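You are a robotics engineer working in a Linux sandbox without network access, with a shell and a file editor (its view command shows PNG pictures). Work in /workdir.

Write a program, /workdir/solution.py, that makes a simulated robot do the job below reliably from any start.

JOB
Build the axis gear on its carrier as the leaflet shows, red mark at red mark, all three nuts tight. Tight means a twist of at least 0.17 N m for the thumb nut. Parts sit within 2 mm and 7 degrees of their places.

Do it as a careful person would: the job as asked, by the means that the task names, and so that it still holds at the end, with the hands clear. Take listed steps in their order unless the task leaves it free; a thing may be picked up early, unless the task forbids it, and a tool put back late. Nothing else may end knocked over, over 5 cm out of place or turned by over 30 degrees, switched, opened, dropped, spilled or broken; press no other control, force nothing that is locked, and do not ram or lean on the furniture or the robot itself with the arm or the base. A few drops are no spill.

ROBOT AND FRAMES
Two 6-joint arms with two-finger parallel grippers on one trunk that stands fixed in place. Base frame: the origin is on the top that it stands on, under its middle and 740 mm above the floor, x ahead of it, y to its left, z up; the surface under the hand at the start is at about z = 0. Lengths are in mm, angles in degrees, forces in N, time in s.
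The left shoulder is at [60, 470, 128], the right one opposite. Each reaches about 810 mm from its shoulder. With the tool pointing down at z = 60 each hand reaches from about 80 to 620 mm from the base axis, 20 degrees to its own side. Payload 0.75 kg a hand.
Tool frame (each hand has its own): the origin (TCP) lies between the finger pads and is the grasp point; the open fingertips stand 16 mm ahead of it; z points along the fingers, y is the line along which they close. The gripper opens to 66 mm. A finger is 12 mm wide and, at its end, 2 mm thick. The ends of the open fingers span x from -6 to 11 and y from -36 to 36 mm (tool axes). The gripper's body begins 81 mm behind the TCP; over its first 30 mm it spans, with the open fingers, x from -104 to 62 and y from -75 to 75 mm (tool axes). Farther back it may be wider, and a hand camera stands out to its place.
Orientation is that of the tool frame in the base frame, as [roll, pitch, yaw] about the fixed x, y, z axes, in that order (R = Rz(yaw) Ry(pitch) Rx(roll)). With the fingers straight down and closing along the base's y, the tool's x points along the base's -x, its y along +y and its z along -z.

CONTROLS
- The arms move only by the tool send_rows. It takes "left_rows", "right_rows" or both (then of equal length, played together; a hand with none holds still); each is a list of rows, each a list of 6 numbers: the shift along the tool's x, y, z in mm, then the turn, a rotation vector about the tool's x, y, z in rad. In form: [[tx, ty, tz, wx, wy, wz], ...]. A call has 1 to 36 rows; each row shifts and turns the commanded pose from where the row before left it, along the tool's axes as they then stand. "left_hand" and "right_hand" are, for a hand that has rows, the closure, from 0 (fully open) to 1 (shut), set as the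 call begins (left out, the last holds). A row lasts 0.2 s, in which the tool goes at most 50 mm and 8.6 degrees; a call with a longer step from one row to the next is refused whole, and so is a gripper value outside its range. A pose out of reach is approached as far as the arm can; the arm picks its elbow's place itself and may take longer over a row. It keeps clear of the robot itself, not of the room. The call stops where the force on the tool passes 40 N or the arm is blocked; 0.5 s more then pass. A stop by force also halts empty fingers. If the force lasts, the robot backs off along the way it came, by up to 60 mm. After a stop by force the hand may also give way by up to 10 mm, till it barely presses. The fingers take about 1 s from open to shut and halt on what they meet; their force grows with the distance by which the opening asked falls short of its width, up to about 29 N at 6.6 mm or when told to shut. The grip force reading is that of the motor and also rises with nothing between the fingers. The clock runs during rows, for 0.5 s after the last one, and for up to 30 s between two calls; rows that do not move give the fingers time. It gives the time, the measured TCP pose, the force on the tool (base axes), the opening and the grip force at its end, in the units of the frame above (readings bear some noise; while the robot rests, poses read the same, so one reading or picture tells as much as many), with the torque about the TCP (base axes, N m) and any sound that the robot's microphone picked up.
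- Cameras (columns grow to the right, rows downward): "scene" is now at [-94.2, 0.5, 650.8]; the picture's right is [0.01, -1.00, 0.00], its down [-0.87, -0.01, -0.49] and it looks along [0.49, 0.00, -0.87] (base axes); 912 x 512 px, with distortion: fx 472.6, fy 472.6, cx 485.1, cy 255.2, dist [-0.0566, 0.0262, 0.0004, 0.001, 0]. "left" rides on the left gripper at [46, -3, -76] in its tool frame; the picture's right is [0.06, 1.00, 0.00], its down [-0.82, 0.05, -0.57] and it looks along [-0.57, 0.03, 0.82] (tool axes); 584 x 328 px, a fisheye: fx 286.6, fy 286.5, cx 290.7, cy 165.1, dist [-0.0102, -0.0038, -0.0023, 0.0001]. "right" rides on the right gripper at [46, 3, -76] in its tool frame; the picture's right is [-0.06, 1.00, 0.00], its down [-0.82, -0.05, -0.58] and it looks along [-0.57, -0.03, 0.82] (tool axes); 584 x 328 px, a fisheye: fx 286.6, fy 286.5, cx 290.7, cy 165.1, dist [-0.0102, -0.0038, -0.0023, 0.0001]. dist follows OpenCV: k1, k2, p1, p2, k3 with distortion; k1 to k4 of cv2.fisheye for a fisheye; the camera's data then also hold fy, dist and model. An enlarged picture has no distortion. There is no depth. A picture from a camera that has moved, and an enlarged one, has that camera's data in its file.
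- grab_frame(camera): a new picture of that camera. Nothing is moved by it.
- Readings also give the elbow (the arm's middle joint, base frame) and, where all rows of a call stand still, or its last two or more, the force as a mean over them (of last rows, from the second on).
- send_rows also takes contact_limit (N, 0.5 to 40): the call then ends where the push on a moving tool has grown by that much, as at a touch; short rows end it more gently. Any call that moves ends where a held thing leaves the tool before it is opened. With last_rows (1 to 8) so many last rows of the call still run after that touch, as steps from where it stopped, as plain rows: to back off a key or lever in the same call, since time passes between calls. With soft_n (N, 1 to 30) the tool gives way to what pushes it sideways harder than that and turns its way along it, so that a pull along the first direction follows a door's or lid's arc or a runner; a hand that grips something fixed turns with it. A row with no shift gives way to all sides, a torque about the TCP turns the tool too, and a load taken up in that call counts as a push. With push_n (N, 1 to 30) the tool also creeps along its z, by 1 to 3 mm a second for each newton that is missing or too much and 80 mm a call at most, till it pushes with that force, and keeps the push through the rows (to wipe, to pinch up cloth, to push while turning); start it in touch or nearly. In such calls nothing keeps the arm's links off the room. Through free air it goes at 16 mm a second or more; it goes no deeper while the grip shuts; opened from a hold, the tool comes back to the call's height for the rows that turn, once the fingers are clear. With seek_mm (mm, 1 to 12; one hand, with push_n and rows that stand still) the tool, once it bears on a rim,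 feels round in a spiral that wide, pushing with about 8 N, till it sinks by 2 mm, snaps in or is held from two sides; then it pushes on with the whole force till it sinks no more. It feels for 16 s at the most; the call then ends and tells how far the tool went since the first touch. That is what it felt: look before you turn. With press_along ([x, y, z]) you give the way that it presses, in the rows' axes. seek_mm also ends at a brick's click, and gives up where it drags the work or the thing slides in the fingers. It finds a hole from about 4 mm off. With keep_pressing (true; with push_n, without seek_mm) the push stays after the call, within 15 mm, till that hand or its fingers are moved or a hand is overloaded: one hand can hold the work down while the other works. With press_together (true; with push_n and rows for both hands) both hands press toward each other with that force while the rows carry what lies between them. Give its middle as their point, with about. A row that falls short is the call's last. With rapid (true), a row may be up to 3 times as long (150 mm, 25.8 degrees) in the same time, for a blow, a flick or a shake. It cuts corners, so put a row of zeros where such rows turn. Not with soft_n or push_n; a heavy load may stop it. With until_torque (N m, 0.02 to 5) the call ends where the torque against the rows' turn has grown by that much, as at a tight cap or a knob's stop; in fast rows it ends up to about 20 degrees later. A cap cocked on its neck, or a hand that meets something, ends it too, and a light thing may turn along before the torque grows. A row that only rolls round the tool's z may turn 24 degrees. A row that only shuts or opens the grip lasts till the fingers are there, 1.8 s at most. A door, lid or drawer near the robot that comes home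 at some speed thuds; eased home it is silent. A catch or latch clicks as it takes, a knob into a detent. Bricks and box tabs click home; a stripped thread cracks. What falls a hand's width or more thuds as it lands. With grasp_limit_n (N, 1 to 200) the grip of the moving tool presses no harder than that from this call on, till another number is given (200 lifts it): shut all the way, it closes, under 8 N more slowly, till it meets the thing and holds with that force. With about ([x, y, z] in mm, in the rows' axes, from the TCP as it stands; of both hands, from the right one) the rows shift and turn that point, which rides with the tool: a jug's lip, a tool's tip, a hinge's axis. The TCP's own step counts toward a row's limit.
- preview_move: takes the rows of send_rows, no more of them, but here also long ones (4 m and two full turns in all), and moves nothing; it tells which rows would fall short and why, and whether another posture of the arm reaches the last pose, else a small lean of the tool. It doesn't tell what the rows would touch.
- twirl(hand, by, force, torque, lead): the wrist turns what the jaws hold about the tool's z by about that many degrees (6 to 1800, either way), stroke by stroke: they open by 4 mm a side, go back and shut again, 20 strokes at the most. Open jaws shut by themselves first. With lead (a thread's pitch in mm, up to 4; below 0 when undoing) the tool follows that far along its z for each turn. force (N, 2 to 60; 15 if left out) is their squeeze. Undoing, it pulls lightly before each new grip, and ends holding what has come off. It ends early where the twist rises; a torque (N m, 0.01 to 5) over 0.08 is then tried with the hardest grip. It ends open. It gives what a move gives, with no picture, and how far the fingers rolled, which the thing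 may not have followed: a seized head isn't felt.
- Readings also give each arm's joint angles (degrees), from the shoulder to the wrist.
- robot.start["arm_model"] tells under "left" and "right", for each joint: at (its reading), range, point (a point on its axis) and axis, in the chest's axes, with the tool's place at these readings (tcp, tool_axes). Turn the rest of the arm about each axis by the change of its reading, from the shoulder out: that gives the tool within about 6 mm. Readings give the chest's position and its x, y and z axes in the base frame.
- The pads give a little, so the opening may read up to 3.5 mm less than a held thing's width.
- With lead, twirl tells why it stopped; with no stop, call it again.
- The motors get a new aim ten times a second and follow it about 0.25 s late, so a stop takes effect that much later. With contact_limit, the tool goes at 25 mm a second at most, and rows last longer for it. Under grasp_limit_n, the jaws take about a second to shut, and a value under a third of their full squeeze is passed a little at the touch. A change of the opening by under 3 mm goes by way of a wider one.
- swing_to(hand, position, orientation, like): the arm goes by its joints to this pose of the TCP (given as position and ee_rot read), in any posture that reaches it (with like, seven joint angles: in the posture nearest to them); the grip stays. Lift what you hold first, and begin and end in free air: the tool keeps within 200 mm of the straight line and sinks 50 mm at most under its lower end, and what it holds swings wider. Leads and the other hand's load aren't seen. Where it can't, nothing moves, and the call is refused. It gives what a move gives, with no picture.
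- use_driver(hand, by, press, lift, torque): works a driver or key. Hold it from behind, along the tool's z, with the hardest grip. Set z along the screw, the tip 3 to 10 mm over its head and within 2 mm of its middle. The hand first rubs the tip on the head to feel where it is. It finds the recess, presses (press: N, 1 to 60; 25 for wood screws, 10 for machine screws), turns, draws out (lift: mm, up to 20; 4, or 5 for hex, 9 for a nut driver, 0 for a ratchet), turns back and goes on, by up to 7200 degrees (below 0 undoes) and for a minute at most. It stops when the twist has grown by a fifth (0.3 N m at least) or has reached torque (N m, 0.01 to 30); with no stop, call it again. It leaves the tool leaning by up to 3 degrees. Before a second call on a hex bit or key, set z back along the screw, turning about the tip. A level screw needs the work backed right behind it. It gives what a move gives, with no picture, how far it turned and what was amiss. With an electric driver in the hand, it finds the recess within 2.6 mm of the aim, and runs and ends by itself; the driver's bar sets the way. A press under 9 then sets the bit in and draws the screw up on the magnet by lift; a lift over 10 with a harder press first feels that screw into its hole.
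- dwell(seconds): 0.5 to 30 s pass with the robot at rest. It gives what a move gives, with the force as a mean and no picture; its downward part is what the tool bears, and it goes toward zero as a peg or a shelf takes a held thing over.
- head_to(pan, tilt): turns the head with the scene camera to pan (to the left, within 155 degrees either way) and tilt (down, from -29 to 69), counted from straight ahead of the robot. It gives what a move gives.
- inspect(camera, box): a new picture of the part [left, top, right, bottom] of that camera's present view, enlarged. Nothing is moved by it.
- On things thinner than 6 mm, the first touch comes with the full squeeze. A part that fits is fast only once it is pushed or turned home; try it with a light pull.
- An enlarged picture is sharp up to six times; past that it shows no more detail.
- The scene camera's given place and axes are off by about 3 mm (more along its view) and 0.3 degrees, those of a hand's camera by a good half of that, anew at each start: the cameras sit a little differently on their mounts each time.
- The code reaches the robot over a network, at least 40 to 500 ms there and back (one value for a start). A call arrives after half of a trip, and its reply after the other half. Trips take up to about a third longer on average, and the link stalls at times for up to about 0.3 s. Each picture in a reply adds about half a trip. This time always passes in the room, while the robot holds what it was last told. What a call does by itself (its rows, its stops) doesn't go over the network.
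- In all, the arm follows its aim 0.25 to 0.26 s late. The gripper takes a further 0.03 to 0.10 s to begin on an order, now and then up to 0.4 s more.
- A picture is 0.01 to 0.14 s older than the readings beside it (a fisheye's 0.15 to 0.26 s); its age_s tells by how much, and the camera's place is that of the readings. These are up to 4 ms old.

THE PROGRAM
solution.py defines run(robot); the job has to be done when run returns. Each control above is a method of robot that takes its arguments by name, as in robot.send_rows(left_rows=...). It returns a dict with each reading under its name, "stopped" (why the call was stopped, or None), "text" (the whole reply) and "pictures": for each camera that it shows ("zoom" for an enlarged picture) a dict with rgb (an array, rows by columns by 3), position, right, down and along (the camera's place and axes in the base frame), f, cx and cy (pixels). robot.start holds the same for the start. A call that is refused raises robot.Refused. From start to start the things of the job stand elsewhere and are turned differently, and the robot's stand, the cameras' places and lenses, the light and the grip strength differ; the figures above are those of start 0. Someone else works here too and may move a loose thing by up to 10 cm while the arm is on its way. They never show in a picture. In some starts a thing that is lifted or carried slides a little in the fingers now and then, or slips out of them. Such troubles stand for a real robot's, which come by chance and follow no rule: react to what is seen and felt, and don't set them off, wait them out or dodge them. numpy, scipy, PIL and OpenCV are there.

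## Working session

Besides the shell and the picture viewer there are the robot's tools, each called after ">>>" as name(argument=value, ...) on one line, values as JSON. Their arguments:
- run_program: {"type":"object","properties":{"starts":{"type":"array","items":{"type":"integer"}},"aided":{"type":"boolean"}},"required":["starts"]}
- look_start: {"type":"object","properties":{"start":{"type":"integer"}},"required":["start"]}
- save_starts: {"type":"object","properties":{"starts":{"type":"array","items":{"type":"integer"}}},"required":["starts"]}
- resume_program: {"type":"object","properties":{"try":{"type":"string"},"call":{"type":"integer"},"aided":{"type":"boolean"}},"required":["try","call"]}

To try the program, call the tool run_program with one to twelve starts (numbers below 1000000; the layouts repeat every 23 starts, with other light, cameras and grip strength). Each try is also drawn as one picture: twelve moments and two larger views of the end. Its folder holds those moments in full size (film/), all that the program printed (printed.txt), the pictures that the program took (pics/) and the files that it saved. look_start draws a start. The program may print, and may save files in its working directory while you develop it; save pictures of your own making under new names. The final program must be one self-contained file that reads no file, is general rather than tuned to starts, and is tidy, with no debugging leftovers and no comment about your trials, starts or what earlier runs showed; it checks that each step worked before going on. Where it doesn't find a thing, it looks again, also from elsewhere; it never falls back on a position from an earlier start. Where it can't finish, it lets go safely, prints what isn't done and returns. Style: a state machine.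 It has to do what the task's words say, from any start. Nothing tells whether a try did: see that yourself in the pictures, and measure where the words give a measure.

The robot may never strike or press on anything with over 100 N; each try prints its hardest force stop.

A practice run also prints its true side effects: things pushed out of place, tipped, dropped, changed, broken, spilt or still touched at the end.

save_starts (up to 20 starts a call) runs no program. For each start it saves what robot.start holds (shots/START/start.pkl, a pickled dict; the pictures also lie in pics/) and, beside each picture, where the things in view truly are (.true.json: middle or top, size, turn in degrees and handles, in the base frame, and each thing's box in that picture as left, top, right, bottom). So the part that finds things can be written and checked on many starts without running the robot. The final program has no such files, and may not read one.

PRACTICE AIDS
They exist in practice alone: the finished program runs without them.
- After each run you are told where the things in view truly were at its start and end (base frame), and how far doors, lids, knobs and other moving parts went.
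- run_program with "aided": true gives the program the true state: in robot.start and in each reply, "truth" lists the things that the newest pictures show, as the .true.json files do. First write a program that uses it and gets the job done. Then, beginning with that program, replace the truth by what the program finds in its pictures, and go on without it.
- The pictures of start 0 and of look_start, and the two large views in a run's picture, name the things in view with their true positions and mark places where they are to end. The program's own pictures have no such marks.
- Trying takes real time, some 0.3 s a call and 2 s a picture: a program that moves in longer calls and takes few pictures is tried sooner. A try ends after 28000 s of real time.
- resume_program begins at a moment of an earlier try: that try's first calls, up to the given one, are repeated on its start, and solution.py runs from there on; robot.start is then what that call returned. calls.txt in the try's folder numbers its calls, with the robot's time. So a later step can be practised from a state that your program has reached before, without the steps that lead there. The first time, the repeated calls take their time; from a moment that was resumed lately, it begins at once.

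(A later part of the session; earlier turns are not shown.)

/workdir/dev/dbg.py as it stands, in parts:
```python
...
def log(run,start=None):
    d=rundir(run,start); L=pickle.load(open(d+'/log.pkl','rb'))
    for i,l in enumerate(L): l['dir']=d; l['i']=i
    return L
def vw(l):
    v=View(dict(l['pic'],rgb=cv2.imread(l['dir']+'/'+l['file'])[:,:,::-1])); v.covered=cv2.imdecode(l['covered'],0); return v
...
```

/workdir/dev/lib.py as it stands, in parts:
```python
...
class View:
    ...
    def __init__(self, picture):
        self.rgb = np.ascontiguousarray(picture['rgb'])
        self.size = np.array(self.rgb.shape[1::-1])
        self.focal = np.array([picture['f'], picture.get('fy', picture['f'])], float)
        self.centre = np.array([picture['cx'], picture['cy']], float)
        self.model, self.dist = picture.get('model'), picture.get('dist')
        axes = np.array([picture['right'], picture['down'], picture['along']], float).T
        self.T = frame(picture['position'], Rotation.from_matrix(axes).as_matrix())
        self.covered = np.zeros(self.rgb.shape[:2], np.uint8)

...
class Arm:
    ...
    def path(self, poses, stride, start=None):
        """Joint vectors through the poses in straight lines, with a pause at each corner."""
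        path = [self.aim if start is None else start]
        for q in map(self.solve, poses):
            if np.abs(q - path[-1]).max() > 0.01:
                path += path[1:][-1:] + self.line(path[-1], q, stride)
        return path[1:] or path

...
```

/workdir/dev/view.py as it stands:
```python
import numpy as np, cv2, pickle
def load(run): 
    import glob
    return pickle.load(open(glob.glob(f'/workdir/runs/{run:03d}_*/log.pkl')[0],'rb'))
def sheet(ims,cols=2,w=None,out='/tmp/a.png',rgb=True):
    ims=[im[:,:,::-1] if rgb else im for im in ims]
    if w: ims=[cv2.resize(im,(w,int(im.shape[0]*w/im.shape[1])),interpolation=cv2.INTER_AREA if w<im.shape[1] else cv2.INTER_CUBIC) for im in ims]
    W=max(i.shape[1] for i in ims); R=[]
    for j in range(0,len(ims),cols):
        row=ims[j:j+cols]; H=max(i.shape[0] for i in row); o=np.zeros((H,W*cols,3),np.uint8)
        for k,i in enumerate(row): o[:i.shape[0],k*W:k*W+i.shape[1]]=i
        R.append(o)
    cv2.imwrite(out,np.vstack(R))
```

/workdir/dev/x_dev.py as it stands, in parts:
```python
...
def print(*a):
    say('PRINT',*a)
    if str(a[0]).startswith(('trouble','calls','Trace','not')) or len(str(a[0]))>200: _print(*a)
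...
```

```bash
cd /workdir/dev; python - <<'E'
from dbg import *
import os
d='/workdir/runs/033_start207/pics/'
fs=sorted(glob.glob(d+'*_zoom.json'))
hand=[]
for f in fs:
    j=json.load(open(f))
    if j['position'][2]<400: hand.append(f)
print([os.path.basename(f)[:3] for f in hand[-16:]]); print(json.load(open(hand[-1])))
ims=[]
for f in hand[-12:]:
    im=cv2.imread(f[:-5]+'.png')[:,:,::-1].copy(); cv2.putText(im,os.path.basename(f)[:3],(5,25),0,.9,(255,255,255),2); ims.append(im)
sheet(ims,4,400)
E
```

```text
['403', '410', '416', '421', '424', '431', '434', '458', '479', '500', '521', '542', '563', '582', '603', '624']
{'position': [366.2, -101.4, 143.9], 'right': [0.9014, -0.4329, 0.0035], 'down': [-0.4079, -0.8465, 0.3422], 'along': [-0.1452, -0.3098, -0.9397], 'f': 598.3, 'cx': 296.5, 'cy': 428.6, 'age_s': 0.189}
```

View /tmp/a.png

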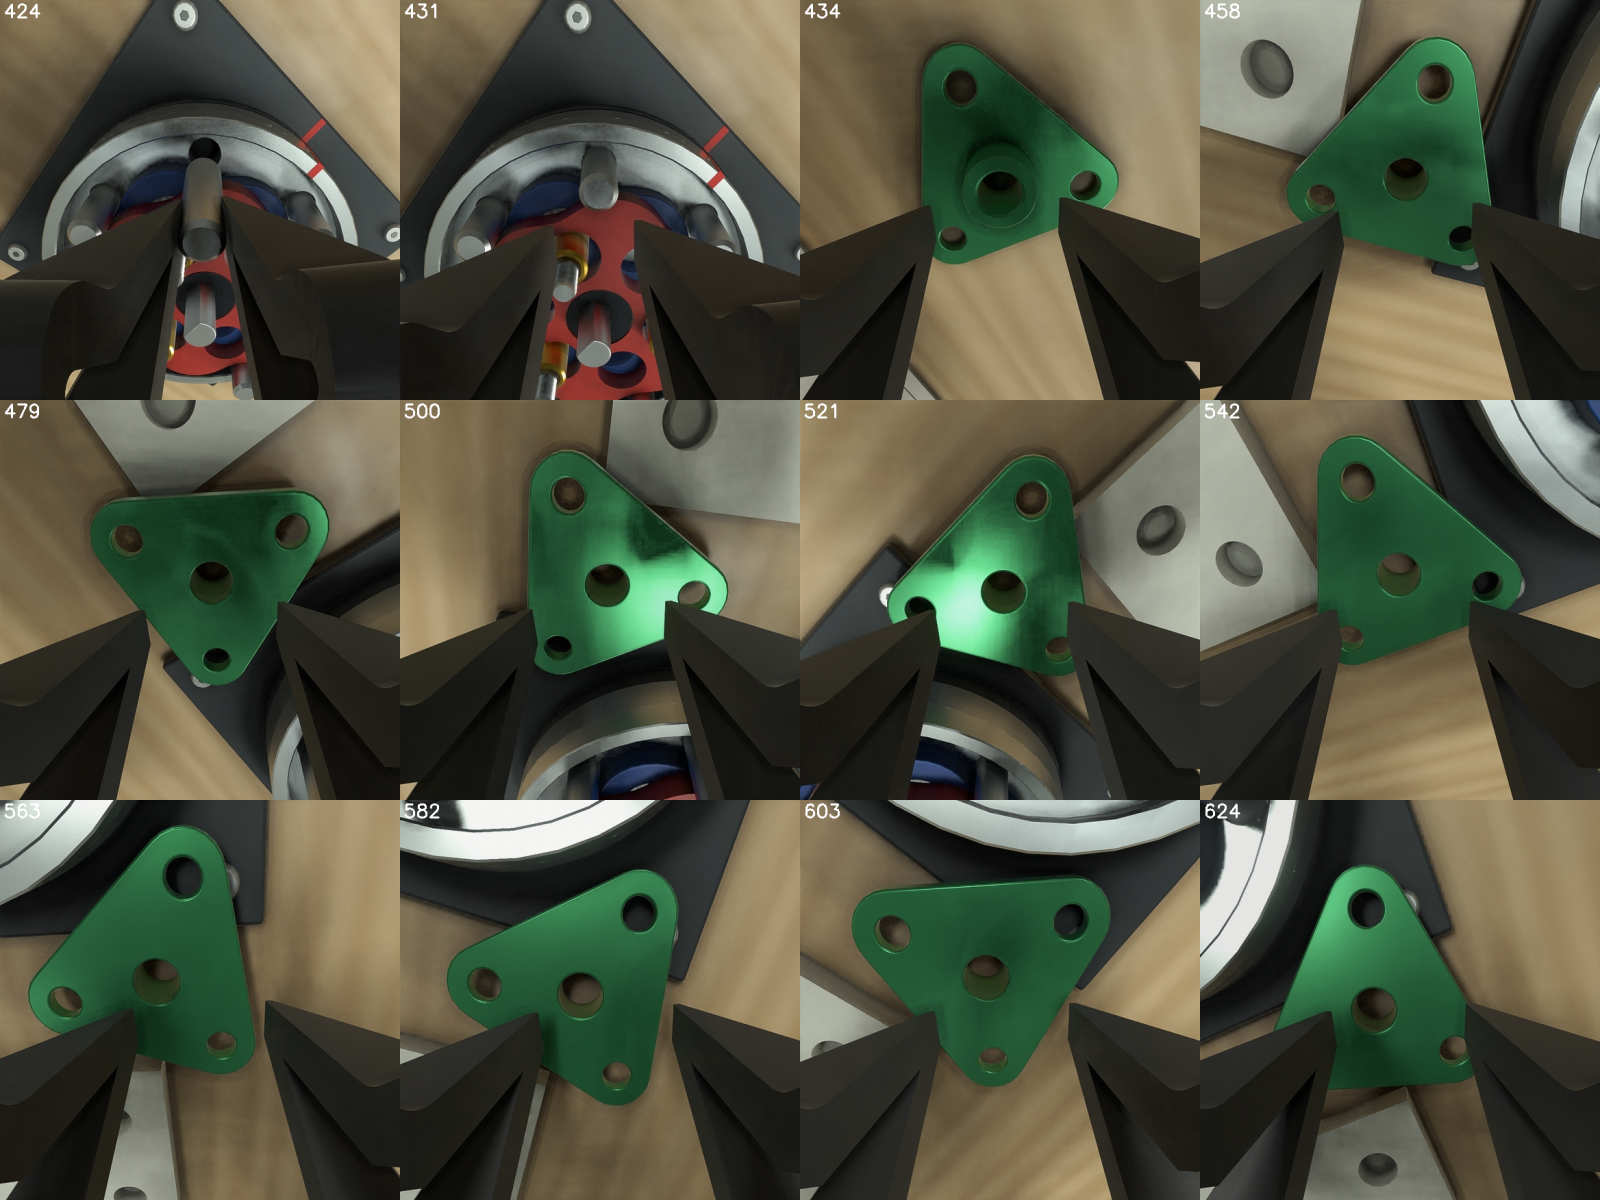

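```bash
cd /workdir/runs; for d in 019_* 020_* 025_* 027_* 028_* 030_* 031_* 021_*; do [ -f $d/trace.txt ] && awk -v d=$d '/\] == /{st=$0} /TEXT.*left the tool/{match($0,/row [0-9]+/); r=substr($0,RSTART,RLENGTH); sub(/^[^=]*== /,"",st); print d, st, r}' $d/trace.txt; done | cut -c1-90; cat ../dev/x_exp7.py; cat ../dev/x_exp10.py
```

```text
019_start108 bring gold cam row 9
019_start108 bring blue disc row 11
019_start109 bring blue disc row 9
020_start122 bring ring row 9
020_start122 bring gold cam row 12
020_start122 bring pin row 11
025_start158 bring gold cam row 10
025_start158 bring red disc row 12
025_start159 bring blue disc row 8
025_start159 bring pin row 11
027_start166 bring ring row 17
027_start172 bring ring row 10
027_start174 set_down gold cam row 12
028_start176 bring red disc row 15
028_start176 bring sleeve row 10
028_start178 bring blue disc row 9
028_start180 bring blue disc row 12
028_start180 bring pin row 9
030_start182 grasp blue disc row 8
030_start186 grasp gold cam row 10
030_start186 bring cover row 10
030_start187 bring ring row 20
030_start189 bring gold cam row 11
031_start182 bring blue disc row 8
031_start182 set_down blue disc row 5
031_start187 set_down black cam row 10
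021_start120 tighten thumb nut row 3
021_start120 tighten thumb nut row 3
021_start122 bring ring row 9
021_start122 bring pin row 8
021_start122 tighten thumb nut row 3
021_start125 set_down ring row 14
021_start125 bring ring row 10
021_start125 insert ring row 9
021_start125 bring pin row 9
021_start125 bring pin row 10
021_start125 bring pin row 11
021_start135 bring ring row 21
021_start136 bring blue disc row 8
import os
START=int(os.getcwd().split('start')[-1])
def PATCH0(job):
    job.steps=[s for s in STEPS if s[0] in (SLEEVE,COVER,NUT)]
    sv=Survey.find_parts; Survey.find_parts=lambda s,w:sv(s,[k for k,_ in STEPS if k not in (SLEEVE,COVER,NUT)]+w)
    play=Arm.play
    def p2(self,rows,**o):
        if CTX.get('limit'): o['grasp_limit_n']=CTX['limit']
        return play(self,rows,**o)
    Arm.play=p2
    rel=Job.release
    def release(self):
        if self.kind is not NUT: return rel(self)
        arm=self.arm; REC=[]; weak=START in (120,125)
        def hop(roll):
            pivot=carry(self.seen,np.r_[self.steps[0][1][:2],NUT_GRIP_Z]); arm.open_to(32)
            if not arm.on_track:
                arm.go([arm.aim]+arm.path([raised(arm.pose_at(arm.aim),16)],8.0)); arm.regain_track()
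            for _ in range(4):
                arm.go([arm.aim]+arm.hop(pivot,roll),dragging=False); miss=arm.miss(PIVOT)
                if miss[2]<6: arm.mend()
                if norm(miss[:2])<2.2 and -4<miss[2]<3: break
        def row(): return [arm.sign*arm.q[5],arm.twist,arm.width,arm.reply[arm.side+'_grip_force'],*(carry(arm.pose,PIVOT)-carry(arm.pose_at(arm.aim),PIVOT)),*arm.reply[arm.side+'_contact_force']]
        def unwind():
            CTX['state']='exp'; CTX['limit']=200; hop(-60); arm.grip(0); R=[row()]
            for roll in -60-np.arange(4,65,4): self.wind(roll,5.1); R.append(row())
            self.wind(-150,12.); R.append(row()); return np.array(R)
        try:
            REC.append(('natural',list(self.twists),unwind()))
            for c in range(12):
                P=(c+START)%4; CTX['limit']=200 if weak else 21.5; self.thread=.2; self.strokes=0; self.twists=[]; CTX['state']='screw'
                self.take_new_grip(); st=self.screw()
                if P==1:
                    while st.__name__!='release': st=st()
                if P==2:
                    for k in range(4): self.strokes=0; self.tighten()
                if P==3:
                    for k in range(2): self.take_new_grip(); self.twists.append(self.wind(60-STROKE,23.))
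                g=arm.reply[arm.side+'_grip_force']; REC.append(('P%d'%P,list(self.twists),unwind(),g)); pickle.dump(REC,open('rec.pkl','wb'))
        except Trouble as e: say('EXP',e); print('trouble exp',e)
        pickle.dump(REC,open('rec.pkl','wb')); CTX['limit']=200; arm.grip(32); raise SystemExit
    release.__name__='release'; Job.release=release
import os
START=int(os.getcwd().split('start')[-1]); RNG=np.random.default_rng(START)
def PATCH0(job):
    job.steps=STEPS[:5]+[STEPS[15]]+STEPS[5:15]+STEPS[16:]
    ob=Job.bring; todo=[RING,RING,COVER]+([BLUE_DISC,RED_DISC] if START%2 else [RED_DISC])+[BLACK_CAM]*(START%4==0)
    if START%2: todo.remove(RING)
    def bring(self):
        arm,room,kind,part=self.arm,self.room,self.kind,self.plan.part
        if kind not in todo: return ob(self)
        todo.remove(kind)
        for n in range(40):
            P=room.base.place+heading(bearing(arm.shoulder-room.base.place)+RNG.uniform(-80,80))*RNG.uniform(15,80)
            G=frame(P-room.base.place)@self.tool_for(92); G=frame(G[:3,3],turn(UP*RNG.uniform(-25,25))@G[:3,:3])
            if awkwardness(arm,G,40,room.posts(part),0,8)<12: break
        else: say('no drop place'); return ob(self)
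        self.travel(arm,G); arm.grip(self.plan.grip.opening); self.held=None
        arm.follow(arm.path([reachable_height(arm,G,G[2,3]+30)],10.0)); say('dropped',kind.name,P,'from base',P-room.base.place)
        raise Trouble('injected drop '+kind.name)
    bring.__name__='bring'; Job.bring=bring
```

```bash
cd /workdir/runs; for d in 025_* 027_* 028_*; do echo "$d grip $(grep -m3 'grip 0 ->' $d/trace.txt | tail -1 | awk '{print $NF}') : $(grep -E 'TWISTS|nut sits badly' $d/trace.txt | sed 's/.*TWISTS//; s/.*sits badly/BAD/' | tr '\n' ' ')"; done; awk 'NR>395' 033_start205/calls.txt | awk '{printf "%s ", substr($4,1,1)} NR%100==0{print ""}'
```

```text
025_start139 grip 25.1 :  [0.24]  [0.2]  [0.17 0.12 0.11] BAD  [0.19 0.17 0.16] 
025_start141 grip 31.9 :  [0.07 0.05 0.05] BAD  [0.29]  [0.08 0.08 0.09] BAD  [0.19 0.14 0.14]  [0.24] 
025_start142 grip 32.9 :  [0.24]  [0.28]  [0.02 0.03 0.18] 
025_start144 grip 32.5 :  [0.22]  [0.02 0.07 0.02] BAD  [0.03 0.07 0.3 ]  [0.01 0.03 0.03] BAD  [0.01 0.03 0.32] 
025_start148 grip 32.9 :  [0.11 0.11 0.1 ] BAD  [0.14 0.27]  [0.11 0.11 0.08] BAD  [0.29]  [0.1  0.1  0.06] BAD  [0.08 0.07 0.12] BAD  [0.06 0.09 0.36] 
025_start153 grip 33.3 :  [0.31]  [0.04 0.05 0.04] BAD  [0.35]  [0.29] 
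025_start158 grip 33.1 :  [0.28]  [0.28]  [0.07 0.08 0.05] BAD  [0.26] 
025_start159 grip 26.9 :  [0.23]  [0.23]  [0.07 0.1  0.09] BAD  [0.29] 
027_start160 grip 33.0 :  [0.33 0.25]  [0.32 0.32]  [0.36 0.26] 
027_start162 grip 30.8 :  [0.33 0.3 ]  [0.28 0.22]  [0.18 0.18 0.17 0.21] 
027_start164 grip 32.9 :  [0.26 0.27]  [0.38 0.34]  [0.28 0.28] 
027_start166 grip 32.7 :  [0.17 0.2 ]  [0.28 0.31]  [0.36 0.32] 
027_start168 grip 22.9 : 
027_start170 grip 33.1 :  [0.29 0.26]  [0.3  0.29]  [0.29 0.25] 
027_start172 grip 32.9 :  [0.21 0.17]  [0.27 0.33]  [0.22 0.19] 
027_start174 grip 20.7 :  [0.15 0.19 0.16 0.16]  [0.2 0.2]  [0.14 0.14 0.2 ] 
028_start160 grip 32.8 :  [0.3  0.27]  [0.33 0.36]  [0.29 0.22] 
028_start168 grip 22.9 :  [0.15 0.19]  [0.23 0.17]  [0.16 0.18 0.17 0.16] 
028_start176 grip 27.3 :  [0.19 0.24]  [0.13 0.23]  [0.13 0.18 0.22] 
028_start177 grip 21.4 :  [0.13 0.19 0.14 0.19]  [0.16 0.17 0.22]  [0.19 0.13 0.15 0.19] 
028_start178 grip 24.7 : 
028_start179 grip 33.1 :  [0.26 0.24]  [0.23 0.29]  [0.34 0.3 ] 
028_start180 grip 33.7 :  [0.35 0.31]  [0.23 0.24]  [0.24 0.29] 
028_start181 grip 32.7 :  [0.33 0.32]  [0.21 0.29]  [0.35 0.25] 
s s s s s s s s s s s s s s s s s s s s s s s s s s s s s d i s d i s s s s s s s s s s s s s s s s s s d i s s d i s s s d i s s s s s d i s s s d i s s d i s d i s s s s s s s s s s s s s s s s s s 
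s s s s s s s s s s s s s s s s s s s s s s s s s s s s s s s s s d i s d i s s s s s s s s s s s s s s s s s s d i s d i s s s s s s s s s s s s s s s s s s s s s s s d i s d i s s s s s s s s s s s 
s s s s s s s d i s d i s s s s s s s s s s s s s s s s s s s s d i s s d i s s s s d i s s s d i s d i s s s s s s s s s s s s s s s s s s s s s s s s s s s s s s s s s s s d i s 
```

```bash
cd /workdir/dev; for s in 184 188; do echo "--- $s"; awk '/dropped black cam/{p=1} p' ../runs/031_start$s/trace.txt | grep -E "dropped|LODGED|PRINT|== approach|best|grip|FOUND" | sed -E 's/FOUND.*(black cam[^|]*).*/FOUND \1/' | cut -c1-150 | head -14; done; echo --- 185; awk '/dropped .* cam/{p=1} p' ../runs/030_start185/trace.txt | grep -E "dropped|LODGED|PRINT|== approach|best|grip" | cut -c1-150 | head -30; python - <<'E'
from dbg import *
ims=[]
for run,st in ((31,184),(31,188),(30,185)):
    L=log(run,st); 
    S=[l for l in L if l['tag']=='survey'][-13:]
    for k in (6,7):
        ims.append(((vw(S[k]).rgb/255.)**0.7*255).astype(np.uint8))
sheet(ims,2,800)
E
```

```text
--- 184
[163 286] dropped black cam [302.06  13.09   0.  ] from base [-6.49 39.96  0.  ]
[163 286] PRINT trouble: injected drop black cam
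[164 286]   grip 37 -> 37.0 0.1
[179 290]   FOUND red disc 454 346 0 s0.91 | cover 448 -179 0 s0.85 | sleeve 163 -360 0 s0.85 | sleeve 381 -177 0 s0.82 | thumb nut 358 -413 0 s0.79 |
[179 290]   LODGED 
[271 422] PRINT trouble: no black cam can be taken
[272 423]   grip 37 -> 36.7 0.0
[287 426]   FOUND red disc 454 346 0 s0.91 | cover 448 -179 0 s0.85 | sleeve 163 -360 0 s0.84 | sleeve 381 -177 0 s0.82 | thumb nut 358 -413 0 s0.79 |
[287 426]   LODGED 
[379 546] PRINT trouble: no black cam can be taken
[380 548]   grip 37 -> 36.8 0.1
[380 548] PRINT calls 380 real 912 s left 16
--- 188
[165 298] dropped black cam [226.7   88.72   0.  ] from base [-27.99  19.49   0.  ]
[165 298] PRINT trouble: injected drop black cam
[166 299]   grip 37 -> 36.6 0.0
[181 302]   FOUND red disc 377 435 0 s0.93 | cover 403 -191 0 s0.85 | sleeve 304 -323 0 s0.82 | sleeve 87 129 0 s0.81 | thumb nut 134 -248 0 s0.79 | t
[181 302]   LODGED 
[273 431] PRINT trouble: no black cam can be taken
[274 432]   grip 37 -> 36.6 0.1
[289 435]   FOUND red disc 377 435 0 s0.93 | cover 403 -191 0 s0.85 | sleeve 304 -323 0 s0.82 | sleeve 87 129 0 s0.81 | thumb nut 134 -248 0 s0.80 | t
[289 435]   LODGED 
[381 555] PRINT trouble: no black cam can be taken
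[382 556]   grip 37 -> 36.6 0.0
[382 556] PRINT calls 382 real 994 s left 16
--- 185
[76 152] dropped gold cam [216.32 129.61   0.  ] from base [-88.61  56.91   0.  ]
[76 152] PRINT trouble: injected drop gold cam
[77 153]   grip 37 -> 37.0 0.0
[107 202] == approach gold cam left lean 10 cost 64.8 relay [120.   194.12   0.  ] gold cam [212.69 124.81   0.  ]
[110 209]     best gold cam share 0.20 n 196 [ 2.04  3.42 -4.56 -0.01  0.01  0.86] rivals 0.16@3 0.16@4 0.15@6 0.15@8 0.10@5 0.14@5
[110 209] PRINT trouble: the gold cam is not where it was
[111 211]   grip 37 -> 37.0 0.1
[224 384] == approach gold cam left lean -10 cost 64.9 relay [120.   116.47   0.  ] gold cam [212.84 124.54   0.  ]
[228 392]     best gold cam share 0.24 n 179 [ 2.74  4.37  0.12 -0.01 -0.01  0.1 ] rivals 0.13@3 0.20@1 0.22@4 0.19@4 0.20@2 0.20@4 0.17@2
[228 392] PRINT trouble: the gold cam is not where it was
[229 394]   grip 37 -> 36.8 0.0
[342 572] PRINT trouble: no gold cam can be taken
[343 574]   grip 37 -> 37.1 0.1
[383 640] == approach gold cam left lean 20 cost 27.6  gold cam [214.87 132.33   3.26]
[387 650]     best gold cam share 0.16 n 192 [-0.73 -2.2   4.21 -0.    0.01 -0.65] rivals 0.13@4 0.14@4 0.13@1 0.14@4 0.15@6 0.14@4 0.13@7
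[387 650] PRINT trouble: the gold cam is not where it was
[388 652]   grip 37 -> 37.0 0.1
[503 832] == approach gold cam left lean -10 cost 9.9  gold cam [211.34 133.56   0.  ]
[507 840]     best gold cam share 0.21 n 175 [ 0.24 -5.4   2.94 -0.01  0.01  0.86] rivals 0.14@7 0.20@3 0.22@6 0.16@4 0.21@3 0.15@4
[507 840] PRINT trouble: the gold cam is not where it was
[508 843]   grip 37 -> 37.0 0.0
[623 1024] == approach gold cam left lean -20 cost 25.5  gold cam [215.04 132.15   3.31]
[627 1032]     best gold cam share 0.22 n 158 [-0.09 -2.35  1.24 -0.   -0.01 -2.39] rivals 0.23@2 0.21@9 0.20@9 0.20@10 0.22@10 0.21@8
[627 1032] PRINT trouble: the gold cam is not where it was
[628 1035]   grip 37 -> 36.8 0.0
[743 1213] PRINT trouble: no gold cam can be taken
[744 1216]   grip 37 -> 37.0 0.1
[860 1396] PRINT calls 860 real 1656 s left 18
```

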